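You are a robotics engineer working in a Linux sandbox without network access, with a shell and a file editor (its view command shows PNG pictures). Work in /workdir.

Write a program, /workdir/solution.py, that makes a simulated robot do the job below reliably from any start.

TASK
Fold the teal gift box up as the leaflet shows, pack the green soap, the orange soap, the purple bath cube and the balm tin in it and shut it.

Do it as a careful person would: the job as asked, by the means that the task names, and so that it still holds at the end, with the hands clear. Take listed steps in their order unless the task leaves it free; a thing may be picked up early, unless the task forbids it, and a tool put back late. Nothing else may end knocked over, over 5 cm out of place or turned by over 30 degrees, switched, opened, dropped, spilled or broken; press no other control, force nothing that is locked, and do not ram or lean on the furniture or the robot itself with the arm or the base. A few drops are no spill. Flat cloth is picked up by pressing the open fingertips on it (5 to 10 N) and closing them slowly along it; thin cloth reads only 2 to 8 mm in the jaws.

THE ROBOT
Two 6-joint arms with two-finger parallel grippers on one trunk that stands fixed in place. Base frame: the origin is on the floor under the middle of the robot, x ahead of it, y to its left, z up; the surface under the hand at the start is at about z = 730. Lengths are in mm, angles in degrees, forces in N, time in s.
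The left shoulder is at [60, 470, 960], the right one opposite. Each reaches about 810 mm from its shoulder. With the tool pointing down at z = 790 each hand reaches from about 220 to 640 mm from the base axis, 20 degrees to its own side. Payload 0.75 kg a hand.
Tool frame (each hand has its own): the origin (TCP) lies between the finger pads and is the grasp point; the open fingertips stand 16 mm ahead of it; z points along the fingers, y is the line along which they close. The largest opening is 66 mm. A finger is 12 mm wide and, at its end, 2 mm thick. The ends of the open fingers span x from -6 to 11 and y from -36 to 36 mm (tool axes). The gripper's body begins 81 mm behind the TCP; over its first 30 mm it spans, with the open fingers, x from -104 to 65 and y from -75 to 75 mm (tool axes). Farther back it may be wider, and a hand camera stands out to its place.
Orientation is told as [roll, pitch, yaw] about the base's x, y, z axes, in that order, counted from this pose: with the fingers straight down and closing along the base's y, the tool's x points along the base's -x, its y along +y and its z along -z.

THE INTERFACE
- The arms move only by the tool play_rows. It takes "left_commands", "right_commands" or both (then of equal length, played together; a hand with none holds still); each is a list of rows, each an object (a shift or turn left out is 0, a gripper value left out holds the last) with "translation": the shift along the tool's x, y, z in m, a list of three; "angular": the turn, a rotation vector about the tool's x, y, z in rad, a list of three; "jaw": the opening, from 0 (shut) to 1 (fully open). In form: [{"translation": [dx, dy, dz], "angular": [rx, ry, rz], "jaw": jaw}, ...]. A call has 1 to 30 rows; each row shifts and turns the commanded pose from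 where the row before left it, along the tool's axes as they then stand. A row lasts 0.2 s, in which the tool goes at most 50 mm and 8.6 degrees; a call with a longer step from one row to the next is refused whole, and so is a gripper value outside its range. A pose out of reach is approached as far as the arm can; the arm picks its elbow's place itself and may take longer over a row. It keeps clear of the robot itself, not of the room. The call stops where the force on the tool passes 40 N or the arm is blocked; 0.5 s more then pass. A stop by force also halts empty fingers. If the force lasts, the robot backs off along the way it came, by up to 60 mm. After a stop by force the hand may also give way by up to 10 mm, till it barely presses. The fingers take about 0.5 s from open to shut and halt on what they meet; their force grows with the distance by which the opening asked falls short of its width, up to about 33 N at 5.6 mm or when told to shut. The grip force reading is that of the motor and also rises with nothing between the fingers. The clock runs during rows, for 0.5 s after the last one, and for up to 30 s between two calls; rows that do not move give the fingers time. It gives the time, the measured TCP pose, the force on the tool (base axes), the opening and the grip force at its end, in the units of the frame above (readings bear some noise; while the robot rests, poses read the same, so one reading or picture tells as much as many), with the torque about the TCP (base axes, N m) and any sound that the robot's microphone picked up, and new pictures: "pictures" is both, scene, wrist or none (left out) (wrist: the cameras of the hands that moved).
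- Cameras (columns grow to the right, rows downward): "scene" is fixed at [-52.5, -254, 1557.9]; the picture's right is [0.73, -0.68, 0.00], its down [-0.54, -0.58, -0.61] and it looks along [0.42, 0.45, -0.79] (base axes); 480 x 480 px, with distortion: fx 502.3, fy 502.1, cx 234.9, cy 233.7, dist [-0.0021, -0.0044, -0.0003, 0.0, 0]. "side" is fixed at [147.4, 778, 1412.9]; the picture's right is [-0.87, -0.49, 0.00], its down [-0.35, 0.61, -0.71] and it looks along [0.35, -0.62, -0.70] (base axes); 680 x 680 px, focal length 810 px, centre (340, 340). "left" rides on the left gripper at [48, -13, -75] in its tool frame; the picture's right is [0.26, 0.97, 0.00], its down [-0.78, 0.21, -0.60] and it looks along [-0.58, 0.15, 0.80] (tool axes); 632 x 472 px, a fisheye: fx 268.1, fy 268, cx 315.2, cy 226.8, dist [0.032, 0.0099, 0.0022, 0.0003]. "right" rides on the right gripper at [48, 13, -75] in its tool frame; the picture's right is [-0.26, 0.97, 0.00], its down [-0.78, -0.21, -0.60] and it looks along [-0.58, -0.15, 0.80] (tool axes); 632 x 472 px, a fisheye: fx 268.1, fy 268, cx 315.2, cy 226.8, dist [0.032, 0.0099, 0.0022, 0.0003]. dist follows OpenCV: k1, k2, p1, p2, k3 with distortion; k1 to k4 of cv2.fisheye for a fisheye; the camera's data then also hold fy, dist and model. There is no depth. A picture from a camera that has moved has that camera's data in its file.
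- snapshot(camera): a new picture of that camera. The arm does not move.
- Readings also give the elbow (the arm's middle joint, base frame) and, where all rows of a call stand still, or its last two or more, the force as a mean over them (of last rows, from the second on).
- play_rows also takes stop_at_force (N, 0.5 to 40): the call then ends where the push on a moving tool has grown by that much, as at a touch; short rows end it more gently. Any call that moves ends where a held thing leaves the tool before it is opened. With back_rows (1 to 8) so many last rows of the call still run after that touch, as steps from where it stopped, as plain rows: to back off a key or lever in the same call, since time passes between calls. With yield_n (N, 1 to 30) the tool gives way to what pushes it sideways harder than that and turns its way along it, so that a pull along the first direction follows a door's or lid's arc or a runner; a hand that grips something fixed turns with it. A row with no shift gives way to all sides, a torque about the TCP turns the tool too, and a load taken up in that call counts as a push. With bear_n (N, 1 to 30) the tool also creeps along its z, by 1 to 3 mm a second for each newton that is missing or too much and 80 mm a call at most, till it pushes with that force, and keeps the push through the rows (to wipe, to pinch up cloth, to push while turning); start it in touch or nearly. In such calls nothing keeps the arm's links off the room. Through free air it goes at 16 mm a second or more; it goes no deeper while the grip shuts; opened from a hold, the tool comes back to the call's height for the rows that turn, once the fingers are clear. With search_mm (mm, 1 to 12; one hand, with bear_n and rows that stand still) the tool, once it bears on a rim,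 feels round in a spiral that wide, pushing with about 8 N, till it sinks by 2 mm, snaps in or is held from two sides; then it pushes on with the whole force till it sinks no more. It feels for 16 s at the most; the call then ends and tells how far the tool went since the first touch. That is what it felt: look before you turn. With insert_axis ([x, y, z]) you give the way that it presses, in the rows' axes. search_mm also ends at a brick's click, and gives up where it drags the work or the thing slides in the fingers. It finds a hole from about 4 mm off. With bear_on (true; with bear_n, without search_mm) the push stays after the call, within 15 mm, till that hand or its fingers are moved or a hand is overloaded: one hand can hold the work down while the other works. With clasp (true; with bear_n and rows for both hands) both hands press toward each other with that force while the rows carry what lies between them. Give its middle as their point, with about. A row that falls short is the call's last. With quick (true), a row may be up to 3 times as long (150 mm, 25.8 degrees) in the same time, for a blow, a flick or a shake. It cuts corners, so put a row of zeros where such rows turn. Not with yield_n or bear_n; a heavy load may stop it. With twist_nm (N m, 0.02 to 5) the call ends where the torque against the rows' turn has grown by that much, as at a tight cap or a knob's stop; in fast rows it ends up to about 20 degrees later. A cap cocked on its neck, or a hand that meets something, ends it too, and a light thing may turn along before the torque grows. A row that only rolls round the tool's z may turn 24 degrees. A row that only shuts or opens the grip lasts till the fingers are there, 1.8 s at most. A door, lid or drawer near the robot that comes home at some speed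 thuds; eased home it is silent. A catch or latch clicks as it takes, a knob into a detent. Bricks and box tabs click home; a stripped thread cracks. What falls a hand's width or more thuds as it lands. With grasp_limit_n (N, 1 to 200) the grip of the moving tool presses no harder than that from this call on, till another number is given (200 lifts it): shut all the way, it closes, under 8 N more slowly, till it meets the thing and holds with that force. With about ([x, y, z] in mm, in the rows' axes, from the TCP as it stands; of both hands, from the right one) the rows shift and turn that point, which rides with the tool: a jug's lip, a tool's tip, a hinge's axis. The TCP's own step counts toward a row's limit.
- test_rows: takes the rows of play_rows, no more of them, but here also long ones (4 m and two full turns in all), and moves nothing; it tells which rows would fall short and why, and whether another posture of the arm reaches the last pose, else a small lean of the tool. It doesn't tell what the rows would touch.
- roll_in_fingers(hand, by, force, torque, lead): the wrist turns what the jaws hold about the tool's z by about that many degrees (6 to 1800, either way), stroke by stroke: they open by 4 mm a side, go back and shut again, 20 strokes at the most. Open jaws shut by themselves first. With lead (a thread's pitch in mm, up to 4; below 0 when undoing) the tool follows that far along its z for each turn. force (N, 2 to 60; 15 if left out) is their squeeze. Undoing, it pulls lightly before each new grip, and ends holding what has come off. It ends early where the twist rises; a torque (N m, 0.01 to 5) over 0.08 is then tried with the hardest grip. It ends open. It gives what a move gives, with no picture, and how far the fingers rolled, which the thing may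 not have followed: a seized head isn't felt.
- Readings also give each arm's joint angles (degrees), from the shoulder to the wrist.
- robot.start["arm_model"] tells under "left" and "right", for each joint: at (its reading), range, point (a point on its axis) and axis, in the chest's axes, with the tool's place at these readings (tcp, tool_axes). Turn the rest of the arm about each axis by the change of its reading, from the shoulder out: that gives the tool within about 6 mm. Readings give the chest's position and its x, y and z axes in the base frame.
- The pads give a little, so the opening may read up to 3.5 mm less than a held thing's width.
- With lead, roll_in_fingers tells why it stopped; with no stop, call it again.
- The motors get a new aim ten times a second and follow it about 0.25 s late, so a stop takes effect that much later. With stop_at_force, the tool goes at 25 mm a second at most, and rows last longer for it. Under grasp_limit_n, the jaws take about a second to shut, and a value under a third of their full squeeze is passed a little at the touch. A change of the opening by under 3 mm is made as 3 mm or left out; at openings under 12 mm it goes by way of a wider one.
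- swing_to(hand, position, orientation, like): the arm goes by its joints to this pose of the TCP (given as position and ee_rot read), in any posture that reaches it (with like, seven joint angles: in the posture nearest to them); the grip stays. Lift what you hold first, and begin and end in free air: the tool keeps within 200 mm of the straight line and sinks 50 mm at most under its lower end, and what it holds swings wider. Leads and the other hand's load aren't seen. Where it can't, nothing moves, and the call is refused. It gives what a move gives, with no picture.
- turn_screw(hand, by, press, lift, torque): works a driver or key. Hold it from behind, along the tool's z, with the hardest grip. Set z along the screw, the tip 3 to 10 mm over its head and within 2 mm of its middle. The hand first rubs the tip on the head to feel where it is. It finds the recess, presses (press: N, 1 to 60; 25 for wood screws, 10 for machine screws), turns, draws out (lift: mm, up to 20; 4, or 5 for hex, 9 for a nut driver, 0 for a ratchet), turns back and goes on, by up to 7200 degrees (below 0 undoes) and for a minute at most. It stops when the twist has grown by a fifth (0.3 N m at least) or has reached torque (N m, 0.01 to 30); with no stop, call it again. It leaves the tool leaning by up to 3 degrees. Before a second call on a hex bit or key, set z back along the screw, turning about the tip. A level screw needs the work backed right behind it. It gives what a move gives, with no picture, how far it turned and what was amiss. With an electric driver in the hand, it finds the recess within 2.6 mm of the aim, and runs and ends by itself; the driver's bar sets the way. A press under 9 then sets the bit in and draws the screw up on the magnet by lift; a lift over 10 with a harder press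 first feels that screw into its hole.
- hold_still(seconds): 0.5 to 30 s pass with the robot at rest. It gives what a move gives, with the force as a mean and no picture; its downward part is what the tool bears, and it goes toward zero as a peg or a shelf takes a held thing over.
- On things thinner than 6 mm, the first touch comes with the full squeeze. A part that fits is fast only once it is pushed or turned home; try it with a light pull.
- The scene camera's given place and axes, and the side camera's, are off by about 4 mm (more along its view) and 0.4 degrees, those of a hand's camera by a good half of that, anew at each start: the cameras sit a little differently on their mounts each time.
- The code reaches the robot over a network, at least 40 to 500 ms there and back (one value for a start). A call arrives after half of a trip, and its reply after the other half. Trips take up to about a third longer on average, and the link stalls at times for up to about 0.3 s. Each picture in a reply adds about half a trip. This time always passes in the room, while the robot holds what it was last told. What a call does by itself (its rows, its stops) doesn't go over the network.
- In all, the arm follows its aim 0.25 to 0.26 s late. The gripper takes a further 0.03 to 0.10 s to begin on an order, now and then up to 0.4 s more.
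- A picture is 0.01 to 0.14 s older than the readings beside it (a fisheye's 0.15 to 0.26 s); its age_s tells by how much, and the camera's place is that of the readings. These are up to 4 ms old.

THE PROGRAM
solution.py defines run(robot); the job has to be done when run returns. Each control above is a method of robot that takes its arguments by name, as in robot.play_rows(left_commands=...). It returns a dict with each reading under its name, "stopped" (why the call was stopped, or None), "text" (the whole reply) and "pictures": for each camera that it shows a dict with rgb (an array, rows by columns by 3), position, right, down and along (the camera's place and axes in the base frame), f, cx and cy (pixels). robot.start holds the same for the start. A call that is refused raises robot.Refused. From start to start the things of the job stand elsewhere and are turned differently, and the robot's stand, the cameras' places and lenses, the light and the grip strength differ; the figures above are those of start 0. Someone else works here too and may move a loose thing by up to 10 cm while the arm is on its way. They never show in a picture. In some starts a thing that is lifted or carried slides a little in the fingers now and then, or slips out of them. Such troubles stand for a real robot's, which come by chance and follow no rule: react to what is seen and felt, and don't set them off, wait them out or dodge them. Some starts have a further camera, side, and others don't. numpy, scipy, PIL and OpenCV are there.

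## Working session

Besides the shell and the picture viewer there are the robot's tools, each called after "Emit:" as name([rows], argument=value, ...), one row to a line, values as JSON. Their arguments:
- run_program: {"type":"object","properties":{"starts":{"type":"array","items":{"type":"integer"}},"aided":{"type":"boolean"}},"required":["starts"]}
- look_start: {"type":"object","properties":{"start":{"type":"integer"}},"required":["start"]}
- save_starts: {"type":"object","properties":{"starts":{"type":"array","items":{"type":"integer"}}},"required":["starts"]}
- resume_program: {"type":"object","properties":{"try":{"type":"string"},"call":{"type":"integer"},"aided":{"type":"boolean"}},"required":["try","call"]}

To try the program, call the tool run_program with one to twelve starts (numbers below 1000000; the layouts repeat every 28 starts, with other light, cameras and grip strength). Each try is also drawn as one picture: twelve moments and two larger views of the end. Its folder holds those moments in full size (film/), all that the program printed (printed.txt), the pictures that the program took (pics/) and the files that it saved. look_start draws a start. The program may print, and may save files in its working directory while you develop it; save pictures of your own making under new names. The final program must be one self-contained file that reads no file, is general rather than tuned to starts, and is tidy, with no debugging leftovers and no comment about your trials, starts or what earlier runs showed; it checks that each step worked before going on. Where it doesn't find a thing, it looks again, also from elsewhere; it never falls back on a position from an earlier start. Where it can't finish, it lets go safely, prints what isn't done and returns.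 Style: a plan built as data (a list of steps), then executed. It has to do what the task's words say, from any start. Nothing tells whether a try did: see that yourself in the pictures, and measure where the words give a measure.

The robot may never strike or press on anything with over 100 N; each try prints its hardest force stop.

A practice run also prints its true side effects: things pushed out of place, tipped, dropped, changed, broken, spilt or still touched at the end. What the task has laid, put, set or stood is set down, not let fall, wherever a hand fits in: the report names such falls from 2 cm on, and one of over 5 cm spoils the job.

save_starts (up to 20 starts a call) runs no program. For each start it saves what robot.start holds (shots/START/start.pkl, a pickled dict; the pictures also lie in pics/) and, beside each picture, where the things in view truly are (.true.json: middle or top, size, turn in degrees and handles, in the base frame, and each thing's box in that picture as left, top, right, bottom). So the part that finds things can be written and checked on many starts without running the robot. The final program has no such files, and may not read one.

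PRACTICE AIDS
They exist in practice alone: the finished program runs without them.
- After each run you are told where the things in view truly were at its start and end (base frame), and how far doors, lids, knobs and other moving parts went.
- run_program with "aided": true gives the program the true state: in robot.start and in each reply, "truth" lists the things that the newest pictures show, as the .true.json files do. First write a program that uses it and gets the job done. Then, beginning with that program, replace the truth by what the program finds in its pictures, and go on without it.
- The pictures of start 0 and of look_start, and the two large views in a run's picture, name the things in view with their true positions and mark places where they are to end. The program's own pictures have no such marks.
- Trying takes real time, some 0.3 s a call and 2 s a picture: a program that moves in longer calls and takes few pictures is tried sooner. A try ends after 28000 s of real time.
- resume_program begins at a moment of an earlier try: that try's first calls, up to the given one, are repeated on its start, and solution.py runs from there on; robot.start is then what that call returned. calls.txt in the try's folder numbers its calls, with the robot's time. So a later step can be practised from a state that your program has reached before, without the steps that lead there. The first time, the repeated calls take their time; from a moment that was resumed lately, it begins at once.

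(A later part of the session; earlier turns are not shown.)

Emit:
run_program(starts=[22,23,26,27,28,29,30,32], aided=true)

```text
start 22: the program ran to its end; ended at 1399 s after 721 calls; force stops 0; side effects: none; picture: runs/061_start22/film.png
truly, at the start (base frame, mm): teal gift box middle [337.0, 117.0, 731.0], turned -84.0 degrees; green soap middle [249.0, -166.0, 748.0], turned 73.0 degrees; teal gift box inside top [338.0, 117.0, 732.0], turned -84.0 degrees; orange soap middle [359.0, -117.0, 748.0], turned 66.0 degrees; purple bath cube middle [281.0, -86.0, 749.0], turned 75.0 degrees; balm tin middle [328.0, -197.0, 747.0], turned 69.0 degrees; bamboo soap board middle [304.0, -141.0, 735.0], turned 69.0 degrees; teal gift box back wall middle [423.0, 126.0, 731.0], turned to -0.0 degrees (shut 90.0, open 0.0); teal gift box right side middle [350.0, 0.0, 731.0], turned to -0.2 degrees (shut 90.0, open 0.0); teal gift box front wall middle [251.0, 108.0, 731.0], turned to 0.0 degrees (shut 90.0, open 0.0); teal gift box right back ear middle [435.0, 9.0, 731.0], turned to 0.0 degrees (shut 90.0, open 0.0); teal gift box wall top middle [222.0, 104.0, 731.0], turned to 0.0 degrees (shut 90.0, open 0.0); teal gift box right front ear middle [264.0, -9.0, 731.0], turned to -0.1 degrees (shut 90.0, open 0.0); teal gift box left side middle [324.0, 234.0, 731.0], turned to -0.0 degrees (shut 90.0, open 0.0); teal gift box inner wall middle [193.0, 101.0, 731.0], turned to 0.0 degrees (shut 90.0, open 0.0); teal gift box left back ear middle [410.0, 243.0, 731.0], turned to -0.0 degrees (shut 90.0, open 0.0)
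truly, at the end (base frame, mm): teal gift box middle [340.0, 184.0, 731.0], turned 0.0 degrees; teal gift box inside top [340.0, 185.0, 732.0], turned 0.0 degrees; teal gift box wall top middle [340.0, 126.0, 785.0], turned to 91.1 degrees (shut 90.0, open 0.0); teal gift box left lid wing middle [253.0, 187.0, 763.0], turned to 91.3 degrees (shut 90.0, open 0.0); teal gift box left front ear middle [278.0, 126.0, 758.0], turned to 89.6 degrees (shut 90.0, open 0.0); teal gift box left side middle [249.0, 184.0, 758.0], turned to 89.6 degrees (shut 90.0, open 0.0); teal gift box lid middle [340.0, 189.0, 783.0], turned to 94.1 degrees (shut 90.0, open 0.0); teal gift box lid flap middle [340.0, 133.0, 758.0], turned to 85.8 degrees (shut 90.0, open 0.0); teal gift box inner wall middle [340.0, 129.0, 758.0], turned to 88.1 degrees (shut 90.0, open 0.0); teal gift box front wall middle [340.0, 124.0, 758.0], turned to 89.5 degrees (shut 90.0, open 0.0); teal gift box left back ear middle [278.0, 241.0, 758.0], turned to 89.5 degrees (shut 90.0, open 0.0); teal gift box back wall middle [340.0, 245.0, 758.0], turned to 87.9 degrees (shut 90.0, open 0.0); teal gift box right side middle [431.0, 184.0, 758.0], turned to 90.0 degrees (shut 90.0, open 0.0); bamboo soap board middle [305.0, -140.0, 734.0], turned 69.0 degrees
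truly, parts that move: teal gift box back wall turns from 90 (shut) to 0 (open) degrees: -0 at the start, -2.5 to 90.5 on the way, 87.9 at the end; teal gift box right side turns from 90 (shut) to 0 (open) degrees: -0.2 at the start, -0.2 to 146.1 on the way, 90 at the end; teal gift box front wall turns from 90 (shut) to 0 (open) degrees: 0 at the start, -1.3 to 90.5 on the way, 89.5 at the end; teal gift box right back ear turns from 90 (shut) to 0 (open) degrees: 0 at the start, -11 to 151 on the way, 89.5 at the end; teal gift box wall top turns from 90 (shut) to 0 (open) degrees: 0 at the start, -1.9 to 92.5 on the way, 91.1 at the end; teal gift box right front ear turns from 90 (shut) to 0 (open) degrees: -0.1 at the start, -10.7 to 148.6 on the way, 89.6 at the end; teal gift box left side turns from 90 (shut) to 0 (open) degrees: -0 at the start, -0 to 141 on the way, 89.6 at the end; teal gift box inner wall turns from 90 (shut) to 0 (open) degrees: 0 at the start, 0 to 135.1 on the way, 88.1 at the end
The box is folded, packed and shut.

start 23: the program ran to its end; ended at 1364 s after 690 calls; force stops 0; side effects: none; picture: runs/061_start23/film.png
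truly, at the start (base frame, mm): teal gift box middle [371.0, 107.0, 731.0], turned -26.0 degrees; green soap middle [387.0, -264.0, 747.0], turned -167.0 degrees; teal gift box inside top [372.0, 108.0, 732.0], turned -26.0 degrees; orange soap middle [288.0, -195.0, 747.0], turned -174.0 degrees; purple bath cube middle [302.0, -278.0, 747.0], turned -165.0 degrees; balm tin middle [373.0, -181.0, 747.0], turned -171.0 degrees; teal gift box front wall middle [333.0, 29.0, 731.0], turned to -0.0 degrees (shut 90.0, open 0.0); teal gift box wall top middle [320.0, 2.0, 731.0], turned to 0.0 degrees (shut 90.0, open 0.0); teal gift box inner wall middle [308.0, -24.0, 731.0], turned to 0.0 degrees (shut 90.0, open 0.0); teal gift box right front ear middle [439.0, -23.0, 731.0], turned to -0.0 degrees (shut 90.0, open 0.0); teal gift box left front ear middle [228.0, 81.0, 731.0], turned to -0.0 degrees (shut 90.0, open 0.0); teal gift box right side middle [477.0, 55.0, 731.0], turned to -0.0 degrees (shut 90.0, open 0.0); teal gift box left side middle [265.0, 159.0, 731.0], turned to -0.0 degrees (shut 90.0, open 0.0); bamboo soap board middle [338.0, -229.0, 734.0], turned -171.0 degrees; teal gift box back wall middle [410.0, 184.0, 731.0], turned to -0.0 degrees (shut 90.0, open 0.0); teal gift box right back ear middle [515.0, 132.0, 731.0], turned to 0.0 degrees (shut 90.0, open 0.0)
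truly, at the end (base frame, mm): teal gift box middle [333.0, 195.0, 731.0], turned 1.0 degrees; teal gift box inside top [333.0, 196.0, 732.0], turned 1.0 degrees; teal gift box wall top middle [334.0, 137.0, 785.0], turned to 93.4 degrees (shut 90.0, open 0.0); teal gift box left lid wing middle [246.0, 197.0, 763.0], turned to 91.9 degrees (shut 90.0, open 0.0); teal gift box lid middle [333.0, 200.0, 783.0], turned to 94.0 degrees (shut 90.0, open 0.0); teal gift box left front ear middle [272.0, 137.0, 758.0], turned to 89.6 degrees (shut 90.0, open 0.0); teal gift box left side middle [242.0, 194.0, 758.0], turned to 90.0 degrees (shut 90.0, open 0.0); teal gift box lid flap middle [334.0, 144.0, 758.0], turned to 85.9 degrees (shut 90.0, open 0.0); teal gift box inner wall middle [334.0, 140.0, 758.0], turned to 85.8 degrees (shut 90.0, open 0.0); teal gift box front wall middle [334.0, 135.0, 758.0], turned to 89.5 degrees (shut 90.0, open 0.0); teal gift box left back ear middle [270.0, 252.0, 758.0], turned to 89.5 degrees (shut 90.0, open 0.0); teal gift box back wall middle [332.0, 256.0, 758.0], turned to 87.9 degrees (shut 90.0, open 0.0); bamboo soap board middle [338.0, -229.0, 734.0], turned -171.0 degrees; teal gift box right lid wing middle [421.0, 199.0, 763.0], turned to 89.5 degrees (shut 90.0, open 0.0); teal gift box right side middle [424.0, 196.0, 758.0], turned to 90.3 degrees (shut 90.0, open 0.0)
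truly, parts that move: teal gift box front wall turns from 90 (shut) to 0 (open) degrees: -0 at the start, -1.7 to 90.6 on the way, 89.5 at the end; teal gift box wall top turns from 90 (shut) to 0 (open) degrees: 0 at the start, -2.2 to 94.8 on the way, 93.4 at the end; teal gift box inner wall turns from 90 (shut) to 0 (open) degrees: 0 at the start, 0 to 140 on the way, 85.8 at the end; teal gift box right front ear turns from 90 (shut) to 0 (open) degrees: -0 at the start, -12.3 to 150.2 on the way, 89.6 at the end; teal gift box left front ear turns from 90 (shut) to 0 (open) degrees: -0 at the start, -11.5 to 150.8 on the way, 89.6 at the end; teal gift box right side turns from 90 (shut) to 0 (open) degrees: -0 at the start, -0 to 146.9 on the way, 90.3 at the end; teal gift box left side turns from 90 (shut) to 0 (open) degrees: -0 at the start, -0 to 146.4 on the way, 90 at the end; teal gift box back wall turns from 90 (shut) to 0 (open) degrees: -0 at the start, -2.2 to 90.5 on the way, 87.9 at the end
The box is folded, packed and shut.

start 26: the program ran to its end; ended at 1607 s after 814 calls; force stops 0; side effects: none; picture: runs/061_start26/film.png
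truly, at the start (base frame, mm): teal gift box middle [381.0, 109.0, 731.0], turned -23.0 degrees; green soap middle [463.0, -233.0, 747.0], turned 170.0 degrees; teal gift box inside top [381.0, 110.0, 732.0], turned -23.0 degrees; orange soap middle [399.0, -131.0, 747.0], turned 163.0 degrees; purple bath cube middle [379.0, -213.0, 747.0], turned 172.0 degrees; balm tin middle [483.0, -152.0, 747.0], turned 166.0 degrees; teal gift box front wall middle [347.0, 29.0, 731.0], turned to -0.0 degrees (shut 90.0, open 0.0); teal gift box left side middle [272.0, 155.0, 731.0], turned to -0.0 degrees (shut 90.0, open 0.0); teal gift box wall top middle [335.0, 2.0, 731.0], turned to 0.0 degrees (shut 90.0, open 0.0); teal gift box left front ear middle [238.0, 76.0, 731.0], turned to -0.0 degrees (shut 90.0, open 0.0); teal gift box back wall middle [415.0, 189.0, 731.0], turned to -0.0 degrees (shut 90.0, open 0.0); teal gift box inner wall middle [324.0, -24.0, 731.0], turned to 0.0 degrees (shut 90.0, open 0.0); teal gift box left back ear middle [306.0, 234.0, 731.0], turned to 0.0 degrees (shut 90.0, open 0.0); teal gift box right side middle [489.0, 63.0, 731.0], turned to -0.0 degrees (shut 90.0, open 0.0); teal gift box right front ear middle [455.0, -17.0, 731.0], turned to -0.0 degrees (shut 90.0, open 0.0); teal gift box right back ear middle [523.0, 142.0, 731.0], turned to 0.0 degrees (shut 90.0, open 0.0)
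truly, at the end (base frame, mm): teal gift box middle [341.0, 179.0, 731.0], turned 0.0 degrees; teal gift box inside top [341.0, 181.0, 732.0], turned 0.0 degrees; teal gift box wall top middle [341.0, 122.0, 785.0], turned to 94.9 degrees (shut 90.0, open 0.0); teal gift box left lid wing middle [254.0, 182.0, 763.0], turned to 89.9 degrees (shut 90.0, open 0.0); teal gift box lid middle [341.0, 185.0, 784.0], turned to 93.6 degrees (shut 90.0, open 0.0); teal gift box left front ear middle [280.0, 122.0, 758.0], turned to 89.6 degrees (shut 90.0, open 0.0); teal gift box left side middle [250.0, 179.0, 758.0], turned to 90.1 degrees (shut 90.0, open 0.0); teal gift box lid flap middle [341.0, 128.0, 759.0], turned to 86.3 degrees (shut 90.0, open 0.0); teal gift box inner wall middle [341.0, 125.0, 758.0], turned to 84.3 degrees (shut 90.0, open 0.0); teal gift box front wall middle [341.0, 119.0, 758.0], turned to 89.5 degrees (shut 90.0, open 0.0); teal gift box left back ear middle [279.0, 237.0, 758.0], turned to 89.5 degrees (shut 90.0, open 0.0); teal gift box back wall middle [341.0, 240.0, 758.0], turned to 87.8 degrees (shut 90.0, open 0.0); teal gift box right lid wing middle [429.0, 182.0, 764.0], turned to 90.1 degrees (shut 90.0, open 0.0); teal gift box right side middle [432.0, 180.0, 758.0], turned to 90.2 degrees (shut 90.0, open 0.0); bamboo soap board middle [431.0, -182.0, 734.0], turned 166.0 degrees
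truly, parts that move: teal gift box front wall turns from 90 (shut) to 0 (open) degrees: -0 at the start, -3.1 to 90.6 on the way, 89.5 at the end; teal gift box left side turns from 90 (shut) to 0 (open) degrees: -0 at the start, -0 to 145.5 on the way, 90.1 at the end; teal gift box wall top turns from 90 (shut) to 0 (open) degrees: 0 at the start, -2 to 97 on the way, 94.9 at the end; teal gift box left front ear turns from 90 (shut) to 0 (open) degrees: -0 at the start, -9.7 to 150.4 on the way, 89.6 at the end; teal gift box back wall turns from 90 (shut) to 0 (open) degrees: -0 at the start, -2.4 to 90.3 on the way, 87.8 at the end; teal gift box inner wall turns from 90 (shut) to 0 (open) degrees: 0 at the start, 0 to 139 on the way, 84.3 at the end; teal gift box left back ear turns from 90 (shut) to 0 (open) degrees: 0 at the start, -10 to 151.4 on the way, 89.5 at the end; teal gift box right side turns from 90 (shut) to 0 (open) degrees: -0 at the start, -0 to 146.9 on the way, 90.2 at the end
The box is folded, packed and shut.

start 27: the program ran to its end; ended at 1661 s after 776 calls; force stops 0; side effects: none; picture: runs/061_start27/film.png
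truly, at the start (base frame, mm): teal gift box middle [478.0, 65.0, 731.0], turned -26.0 degrees; green soap middle [369.0, -301.0, 747.0], turned 91.0 degrees; teal gift box inside top [478.0, 66.0, 732.0], turned -26.0 degrees; orange soap middle [457.0, -219.0, 747.0], turned 84.0 degrees; purple bath cube middle [373.0, -215.0, 747.0], turned 93.0 degrees; balm tin middle [453.0, -305.0, 747.0], turned 87.0 degrees; teal gift box left front ear middle [334.0, 38.0, 731.0], turned to -0.0 degrees (shut 90.0, open 0.0); bamboo soap board middle [413.0, -260.0, 734.0], turned 87.0 degrees; teal gift box left side middle [371.0, 116.0, 731.0], turned to -0.0 degrees (shut 90.0, open 0.0); teal gift box wall top middle [428.0, -39.0, 731.0], turned to 0.0 degrees (shut 90.0, open 0.0); teal gift box inner wall middle [415.0, -65.0, 731.0], turned to 0.0 degrees (shut 90.0, open 0.0); teal gift box front wall middle [441.0, -13.0, 731.0], turned to -0.0 degrees (shut 90.0, open 0.0); teal gift box left back ear middle [409.0, 194.0, 731.0], turned to 0.0 degrees (shut 90.0, open 0.0); teal gift box back wall middle [515.0, 144.0, 731.0], turned to -0.0 degrees (shut 90.0, open 0.0); teal gift box right front ear middle [547.0, -63.0, 731.0], turned to -0.0 degrees (shut 90.0, open 0.0); teal gift box right side middle [585.0, 14.0, 731.0], turned to -0.0 degrees (shut 90.0, open 0.0)
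truly, at the end (base frame, mm): teal gift box left lid wing middle [249.0, 186.0, 763.0], turned to 88.9 degrees (shut 90.0, open 0.0); teal gift box lid middle [337.0, 190.0, 783.0], turned to 94.0 degrees (shut 90.0, open 0.0); teal gift box left side middle [246.0, 183.0, 758.0], turned to 89.6 degrees (shut 90.0, open 0.0); teal gift box back wall middle [336.0, 245.0, 758.0], turned to 87.9 degrees (shut 90.0, open 0.0); teal gift box wall top middle [338.0, 127.0, 785.0], turned to 90.8 degrees (shut 90.0, open 0.0); teal gift box left front ear middle [276.0, 126.0, 758.0], turned to 89.6 degrees (shut 90.0, open 0.0); teal gift box inner wall middle [338.0, 130.0, 758.0], turned to 88.5 degrees (shut 90.0, open 0.0); teal gift box front wall middle [338.0, 125.0, 758.0], turned to 89.5 degrees (shut 90.0, open 0.0); teal gift box right side middle [428.0, 186.0, 758.0], turned to 89.6 degrees (shut 90.0, open 0.0); bamboo soap board middle [414.0, -260.0, 734.0], turned 87.0 degrees
truly, parts that move: teal gift box left front ear turns from 90 (shut) to 0 (open) degrees: -0 at the start, -9.6 to 150.9 on the way, 89.6 at the end; teal gift box left side turns from 90 (shut) to 0 (open) degrees: -0 at the start, -0 to 145.5 on the way, 89.6 at the end; teal gift box wall top turns from 90 (shut) to 0 (open) degrees: 0 at the start, -1.9 to 92.3 on the way, 90.8 at the end; teal gift box inner wall turns from 90 (shut) to 0 (open) degrees: 0 at the start, 0 to 136.9 on the way, 88.5 at the end; teal gift box front wall turns from 90 (shut) to 0 (open) degrees: -0 at the start, -2.6 to 90.5 on the way, 89.5 at the end; teal gift box left back ear turns from 90 (shut) to 0 (open) degrees: 0 at the start, -9.9 to 152 on the way, 89.5 at the end; teal gift box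 back wall turns from 90 (shut) to 0 (open) degrees: -0 at the start, -2.1 to 90.5 on the way, 87.9 at the end; teal gift box right front ear turns from 90 (shut) to 0 (open) degrees: -0 at the start, -11.5 to 145.7 on the way, 89.6 at the end
The box is folded, packed and shut.

start 28: the program ran to its end; ended at 1534 s after 776 calls; force stops 1, the hardest at 40 N; side effects: none; picture: runs/061_start28/film.png
truly, at the start (base frame, mm): teal gift box middle [323.0, 251.0, 731.0], turned -116.0 degrees; green soap middle [340.0, -167.0, 747.0], turned 139.0 degrees; teal gift box inside top [324.0, 251.0, 732.0], turned -116.0 degrees; orange soap middle [339.0, -47.0, 747.0], turned 132.0 degrees; purple bath cube middle [279.0, -106.0, 747.0], turned 141.0 degrees; balm tin middle [399.0, -108.0, 747.0], turned 135.0 degrees; bamboo soap board middle [339.0, -107.0, 734.0], turned 135.0 degrees; teal gift box right back ear middle [348.0, 108.0, 731.0], turned to 0.0 degrees (shut 90.0, open 0.0); teal gift box right side middle [271.0, 146.0, 731.0], turned to -0.0 degrees (shut 90.0, open 0.0); teal gift box back wall middle [401.0, 213.0, 731.0], turned to -0.0 degrees (shut 90.0, open 0.0); teal gift box right lid wing middle [430.0, 78.0, 731.0], turned to 0.0 degrees (shut 90.0, open 0.0); teal gift box right front ear middle [193.0, 184.0, 731.0], turned to -0.0 degrees (shut 90.0, open 0.0); teal gift box lid middle [475.0, 176.0, 731.0], turned to -0.0 degrees (shut 90.0, open 0.0); teal gift box front wall middle [246.0, 290.0, 731.0], turned to -0.0 degrees (shut 90.0, open 0.0); teal gift box wall top middle [219.0, 303.0, 731.0], turned to -0.0 degrees (shut 90.0, open 0.0); teal gift box lid flap middle [546.0, 141.0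, 731.0], turned to -0.0 degrees (shut 90.0, open 0.0)
truly, at the end (base frame, mm): teal gift box middle [335.0, 189.0, 731.0], turned 2.0 degrees; teal gift box inside top [335.0, 190.0, 732.0], turned 2.0 degrees; teal gift box left lid wing middle [247.0, 189.0, 763.0], turned to 88.8 degrees (shut 90.0, open 0.0); teal gift box wall top middle [336.0, 131.0, 785.0], turned to 94.9 degrees (shut 90.0, open 0.0); teal gift box left front ear middle [275.0, 129.0, 758.0], turned to 89.6 degrees (shut 90.0, open 0.0); teal gift box left side middle [244.0, 186.0, 758.0], turned to 89.8 degrees (shut 90.0, open 0.0); teal gift box lid middle [335.0, 194.0, 783.0], turned to 94.1 degrees (shut 90.0, open 0.0); teal gift box lid flap middle [336.0, 137.0, 758.0], turned to 85.8 degrees (shut 90.0, open 0.0); teal gift box inner wall middle [336.0, 134.0, 758.0], turned to 84.4 degrees (shut 90.0, open 0.0); teal gift box front wall middle [336.0, 129.0, 758.0], turned to 89.5 degrees (shut 90.0, open 0.0); teal gift box left back ear middle [271.0, 244.0, 758.0], turned to 89.5 degrees (shut 90.0, open 0.0); teal gift box back wall middle [333.0, 249.0, 758.0], turned to 87.9 degrees (shut 90.0, open 0.0); teal gift box right side middle [426.0, 191.0, 758.0], turned to 90.0 degrees (shut 90.0, open 0.0); bamboo soap board middle [340.0, -108.0, 734.0], turned 135.0 degrees
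truly, parts that move: teal gift box right back ear turns from 90 (shut) to 0 (open) degrees: 0 at the start, -9.1 to 150.3 on the way, 89.5 at the end; teal gift box right side turns from 90 (shut) to 0 (open) degrees: -0 at the start, -0 to 145.5 on the way, 90 at the end; teal gift box back wall turns from 90 (shut) to 0 (open) degrees: -0 at the start, -1.6 to 90.1 on the way, 87.9 at the end; teal gift box right lid wing turns from 90 (shut) to 0 (open) degrees: 0 at the start, 0 to 157.3 on the way, 90.3 at the end; teal gift box right front ear turns from 90 (shut) to 0 (open) degrees: -0 at the start, -8.9 to 148.6 on the way, 89.6 at the end; teal gift box lid turns from 90 (shut) to 0 (open) degrees: -0 at the start, -1.1 to 94.1 on the way, 94.1 at the end; teal gift box front wall turns from 90 (shut) to 0 (open) degrees: -0 at the start, -2.4 to 90.5 on the way, 89.5 at the end; teal gift box wall top turns from 90 (shut) to 0 (open) degrees: -0 at the start, -2.1 to 96.3 on the way, 94.9 at the end
roll the front wall over and lock it: the right hand is held off its place
The box is folded, packed and shut.

start 29: the program ran to its end; ended at 1537 s after 665 calls; force stops 0; side effects: none; picture: runs/061_start29/film.png
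truly, at the start (base frame, mm): teal gift box middle [393.0, 296.0, 731.0], turned -23.0 degrees; green soap middle [302.0, -111.0, 747.0], turned 78.0 degrees; teal gift box inside top [394.0, 297.0, 732.0], turned -23.0 degrees; orange soap middle [407.0, -52.0, 747.0], turned 71.0 degrees; purple bath cube middle [326.0, -28.0, 747.0], turned 80.0 degrees; balm tin middle [383.0, -134.0, 747.0], turned 74.0 degrees; teal gift box front wall middle [360.0, 216.0, 731.0], turned to -0.0 degrees (shut 90.0, open 0.0); teal gift box right front ear middle [468.0, 171.0, 731.0], turned to -0.0 degrees (shut 90.0, open 0.0); teal gift box right side middle [502.0, 250.0, 731.0], turned to -0.0 degrees (shut 90.0, open 0.0); teal gift box wall top middle [348.0, 189.0, 731.0], turned to 0.0 degrees (shut 90.0, open 0.0); teal gift box inner wall middle [337.0, 162.0, 731.0], turned to 0.0 degrees (shut 90.0, open 0.0); teal gift box right back ear middle [535.0, 330.0, 731.0], turned to 0.0 degrees (shut 90.0, open 0.0); teal gift box back wall middle [427.0, 376.0, 731.0], turned to -0.0 degrees (shut 90.0, open 0.0); teal gift box left front ear middle [251.0, 262.0, 731.0], turned to -0.0 degrees (shut 90.0, open 0.0); teal gift box left side middle [284.0, 342.0, 731.0], turned to -0.0 degrees (shut 90.0, open 0.0); bamboo soap board middle [355.0, -81.0, 734.0], turned 74.0 degrees
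truly, at the end (base frame, mm): teal gift box middle [335.0, 180.0, 731.0], turned 0.0 degrees; teal gift box inside top [334.0, 181.0, 732.0], turned 0.0 degrees; teal gift box wall top middle [335.0, 122.0, 785.0], turned to 90.2 degrees (shut 90.0, open 0.0); teal gift box left lid wing middle [248.0, 183.0, 764.0], turned to 92.0 degrees (shut 90.0, open 0.0); teal gift box left front ear middle [273.0, 122.0, 758.0], turned to 89.6 degrees (shut 90.0, open 0.0); teal gift box lid middle [334.0, 186.0, 784.0], turned to 93.4 degrees (shut 90.0, open 0.0); teal gift box left side middle [243.0, 180.0, 758.0], turned to 89.6 degrees (shut 90.0, open 0.0); teal gift box lid flap middle [335.0, 129.0, 759.0], turned to 86.5 degrees (shut 90.0, open 0.0); teal gift box inner wall middle [335.0, 125.0, 758.0], turned to 89.0 degrees (shut 90.0, open 0.0); teal gift box front wall middle [335.0, 120.0, 758.0], turned to 89.5 degrees (shut 90.0, open 0.0); teal gift box left back ear middle [272.0, 237.0, 758.0], turned to 89.5 degrees (shut 90.0, open 0.0); teal gift box back wall middle [334.0, 241.0, 758.0], turned to 87.8 degrees (shut 90.0, open 0.0); teal gift box right side middle [426.0, 180.0, 758.0], turned to 89.6 degrees (shut 90.0, open 0.0); bamboo soap board middle [356.0, -82.0, 734.0], turned 74.0 degrees
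truly, parts that move: teal gift box front wall turns from 90 (shut) to 0 (open) degrees: -0 at the start, -3.4 to 90.5 on the way, 89.5 at the end; teal gift box right front ear turns from 90 (shut) to 0 (open) degrees: -0 at the start, -9.4 to 146.2 on the way, 89.6 at the end; teal gift box right side turns from 90 (shut) to 0 (open) degrees: -0 at the start, -0 to 145.4 on the way, 89.6 at the end; teal gift box wall top turns from 90 (shut) to 0 (open) degrees: 0 at the start, -2.3 to 91.7 on the way, 90.2 at the end; teal gift box inner wall turns from 90 (shut) to 0 (open) degrees: 0 at the start, -0.1 to 135 on the way, 89 at the end; teal gift box right back ear turns from 90 (shut) to 0 (open) degrees: 0 at the start, -9.7 to 150.3 on the way, 89.5 at the end; teal gift box back wall turns from 90 (shut) to 0 (open) degrees: -0 at the start, -2.6 to 87.8 on the way, 87.8 at the end; teal gift box left front ear turns from 90 (shut) to 0 (open) degrees: -0 at the start, -9.5 to 148.9 on the way, 89.6 at the end
The box is folded, packed and shut.

start 30: the program ran to its end; ended at 1429 s after 666 calls; force stops 0; side effects: none; picture: runs/061_start30/film.png
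truly, at the start (base frame, mm): teal gift box middle [374.0, 193.0, 731.0], turned 17.0 degrees; green soap middle [288.0, -146.0, 747.0], turned 74.0 degrees; teal gift box inside top [374.0, 194.0, 732.0], turned 17.0 degrees; orange soap middle [396.0, -94.0, 747.0], turned 67.0 degrees; purple bath cube middle [317.0, -65.0, 747.0], turned 76.0 degrees; balm tin middle [367.0, -175.0, 747.0], turned 70.0 degrees; teal gift box front wall middle [400.0, 110.0, 731.0], turned to -0.0 degrees (shut 90.0, open 0.0); teal gift box wall top middle [408.0, 82.0, 731.0], turned to 0.0 degrees (shut 90.0, open 0.0); teal gift box left front ear middle [287.0, 76.0, 731.0], turned to -0.0 degrees (shut 90.0, open 0.0); bamboo soap board middle [342.0, -120.0, 734.0], turned 70.0 degrees; teal gift box inner wall middle [417.0, 55.0, 731.0], turned to 0.0 degrees (shut 90.0, open 0.0); teal gift box left side middle [261.0, 159.0, 731.0], turned to -0.0 degrees (shut 90.0, open 0.0); teal gift box right front ear middle [512.0, 145.0, 731.0], turned to -0.0 degrees (shut 90.0, open 0.0); teal gift box back wall middle [349.0, 276.0, 731.0], turned to -0.0 degrees (shut 90.0, open 0.0); teal gift box left back ear middle [237.0, 241.0, 731.0], turned to 0.0 degrees (shut 90.0, open 0.0); teal gift box right side middle [487.0, 228.0, 731.0], turned to -0.0 degrees (shut 90.0, open 0.0)
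truly, at the end (base frame, mm): teal gift box inside top [345.0, 184.0, 732.0], turned 0.0 degrees; teal gift box left lid wing middle [258.0, 186.0, 764.0], turned to 90.4 degrees (shut 90.0, open 0.0); teal gift box wall top middle [345.0, 126.0, 785.0], turned to 94.6 degrees (shut 90.0, open 0.0); teal gift box lid middle [345.0, 189.0, 784.0], turned to 93.5 degrees (shut 90.0, open 0.0); teal gift box left side middle [255.0, 183.0, 758.0], turned to 91.4 degrees (shut 90.0, open 0.0); teal gift box lid flap middle [345.0, 132.0, 759.0], turned to 86.4 degrees (shut 90.0, open 0.0); teal gift box inner wall middle [345.0, 128.0, 758.0], turned to 84.6 degrees (shut 90.0, open 0.0); teal gift box front wall middle [345.0, 123.0, 758.0], turned to 89.5 degrees (shut 90.0, open 0.0); teal gift box back wall middle [345.0, 244.0, 758.0], turned to 87.8 degrees (shut 90.0, open 0.0); teal gift box right lid wing middle [433.0, 186.0, 764.0], turned to 90.0 degrees (shut 90.0, open 0.0); teal gift box right side middle [436.0, 183.0, 758.0], turned to 90.1 degrees (shut 90.0, open 0.0); bamboo soap board middle [342.0, -121.0, 734.0], turned 70.0 degrees
truly, parts that move: teal gift box front wall turns from 90 (shut) to 0 (open) degrees: -0 at the start, -2.6 to 90.5 on the way, 89.5 at the end; teal gift box wall top turns from 90 (shut) to 0 (open) degrees: 0 at the start, -2.4 to 96.9 on the way, 94.6 at the end; teal gift box left front ear turns from 90 (shut) to 0 (open) degrees: -0 at the start, -10 to 149.8 on the way, 89.6 at the end; teal gift box inner wall turns from 90 (shut) to 0 (open) degrees: 0 at the start, 0 to 137.6 on the way, 84.6 at the end; teal gift box left side turns from 90 (shut) to 0 (open) degrees: -0 at the start, -0 to 145.7 on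 the way, 91.4 at the end; teal gift box right front ear turns from 90 (shut) to 0 (open) degrees: -0 at the start, -9.3 to 145 on the way, 89.6 at the end; teal gift box back wall turns from 90 (shut) to 0 (open) degrees: -0 at the start, -2.4 to 90.5 on the way, 87.8 at the end; teal gift box left back ear turns from 90 (shut) to 0 (open) degrees: 0 at the start, -10.3 to 152.1 on the way, 89.6 at the end
pack the green soap: the green soap has slipped out
The box is folded, packed and shut.

start 32: the program ran to its end; ended at 1429 s after 700 calls; force stops 0; side effects: none; picture: runs/061_start32/film.png
truly, at the start (base frame, mm): teal gift box middle [492.0, 203.0, 731.0], turned -32.0 degrees; green soap middle [445.0, -151.0, 747.0], turned 15.0 degrees; teal gift box inside top [493.0, 204.0, 732.0], turned -32.0 degrees; orange soap middle [545.0, -216.0, 747.0], turned 8.0 degrees; purple bath cube middle [529.0, -134.0, 747.0], turned 17.0 degrees; balm tin middle [461.0, -233.0, 747.0], turned 11.0 degrees; bamboo soap board middle [495.0, -184.0, 734.0], turned 11.0 degrees; teal gift box inner wall middle [416.0, 80.0, 731.0], turned to 0.0 degrees (shut 90.0, open 0.0); teal gift box wall top middle [432.0, 104.0, 731.0], turned to 0.0 degrees (shut 90.0, open 0.0); teal gift box left front ear middle [347.0, 191.0, 731.0], turned to -0.0 degrees (shut 90.0, open 0.0); teal gift box front wall middle [447.0, 129.0, 731.0], turned to -0.0 degrees (shut 90.0, open 0.0); teal gift box left side middle [392.0, 265.0, 731.0], turned to -0.0 degrees (shut 90.0, open 0.0); teal gift box right front ear middle [547.0, 68.0, 731.0], turned to -0.0 degrees (shut 90.0, open 0.0); teal gift box right side middle [593.0, 141.0, 731.0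], turned to -0.0 degrees (shut 90.0, open 0.0); teal gift box left back ear middle [437.0, 338.0, 731.0], turned to 0.0 degrees (shut 90.0, open 0.0); teal gift box back wall middle [538.0, 277.0, 731.0], turned to -0.0 degrees (shut 90.0, open 0.0)
truly, at the end (base frame, mm): teal gift box middle [334.0, 187.0, 731.0], turned 0.0 degrees; teal gift box inside top [334.0, 188.0, 732.0], turned 0.0 degrees; teal gift box wall top middle [335.0, 129.0, 785.0], turned to 90.0 degrees (shut 90.0, open 0.0); teal gift box left lid wing middle [247.0, 189.0, 764.0], turned to 90.7 degrees (shut 90.0, open 0.0); teal gift box lid middle [334.0, 192.0, 784.0], turned to 93.3 degrees (shut 90.0, open 0.0); teal gift box left front ear middle [273.0, 129.0, 758.0], turned to 89.6 degrees (shut 90.0, open 0.0); teal gift box left side middle [243.0, 186.0, 758.0], turned to 89.6 degrees (shut 90.0, open 0.0); teal gift box lid flap middle [335.0, 135.0, 760.0], turned to 86.6 degrees (shut 90.0, open 0.0); teal gift box inner wall middle [335.0, 132.0, 758.0], turned to 89.2 degrees (shut 90.0, open 0.0); teal gift box front wall middle [335.0, 127.0, 758.0], turned to 89.5 degrees (shut 90.0, open 0.0); teal gift box left back ear middle [272.0, 244.0, 758.0], turned to 89.5 degrees (shut 90.0, open 0.0); teal gift box back wall middle [334.0, 247.0, 758.0], turned to 87.8 degrees (shut 90.0, open 0.0); teal gift box right lid wing middle [422.0, 190.0, 764.0], turned to 89.9 degrees (shut 90.0, open 0.0); teal gift box right side middle [426.0, 187.0, 758.0], turned to 89.8 degrees (shut 90.0, open 0.0); bamboo soap board middle [496.0, -183.0, 734.0], turned 11.0 degrees
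truly, parts that move: teal gift box inner wall turns from 90 (shut) to 0 (open) degrees: 0 at the start, 0 to 140.9 on the way, 89.2 at the end; teal gift box wall top turns from 90 (shut) to 0 (open) degrees: 0 at the start, -2.1 to 91.4 on the way, 90 at the end; teal gift box left front ear turns from 90 (shut) to 0 (open) degrees: -0 at the start, -10.3 to 149.8 on the way, 89.6 at the end; teal gift box front wall turns from 90 (shut) to 0 (open) degrees: -0 at the start, -5.2 to 90.6 on the way, 89.5 at the end; teal gift box left side turns from 90 (shut) to 0 (open) degrees: -0 at the start, -0 to 145.8 on the way, 89.6 at the end; teal gift box right front ear turns from 90 (shut) to 0 (open) degrees: -0 at the start, -12.3 to 145.7 on the way, 89.6 at the end; teal gift box right side turns from 90 (shut) to 0 (open) degrees: -0 at the start, -0 to 146.8 on the way, 89.8 at the end; teal gift box left back ear turns from 90 (shut) to 0 (open) degrees: 0 at the start, -10.5 to 152.3 on the way, 89.5 at the end
The box is folded, packed and shut.
```

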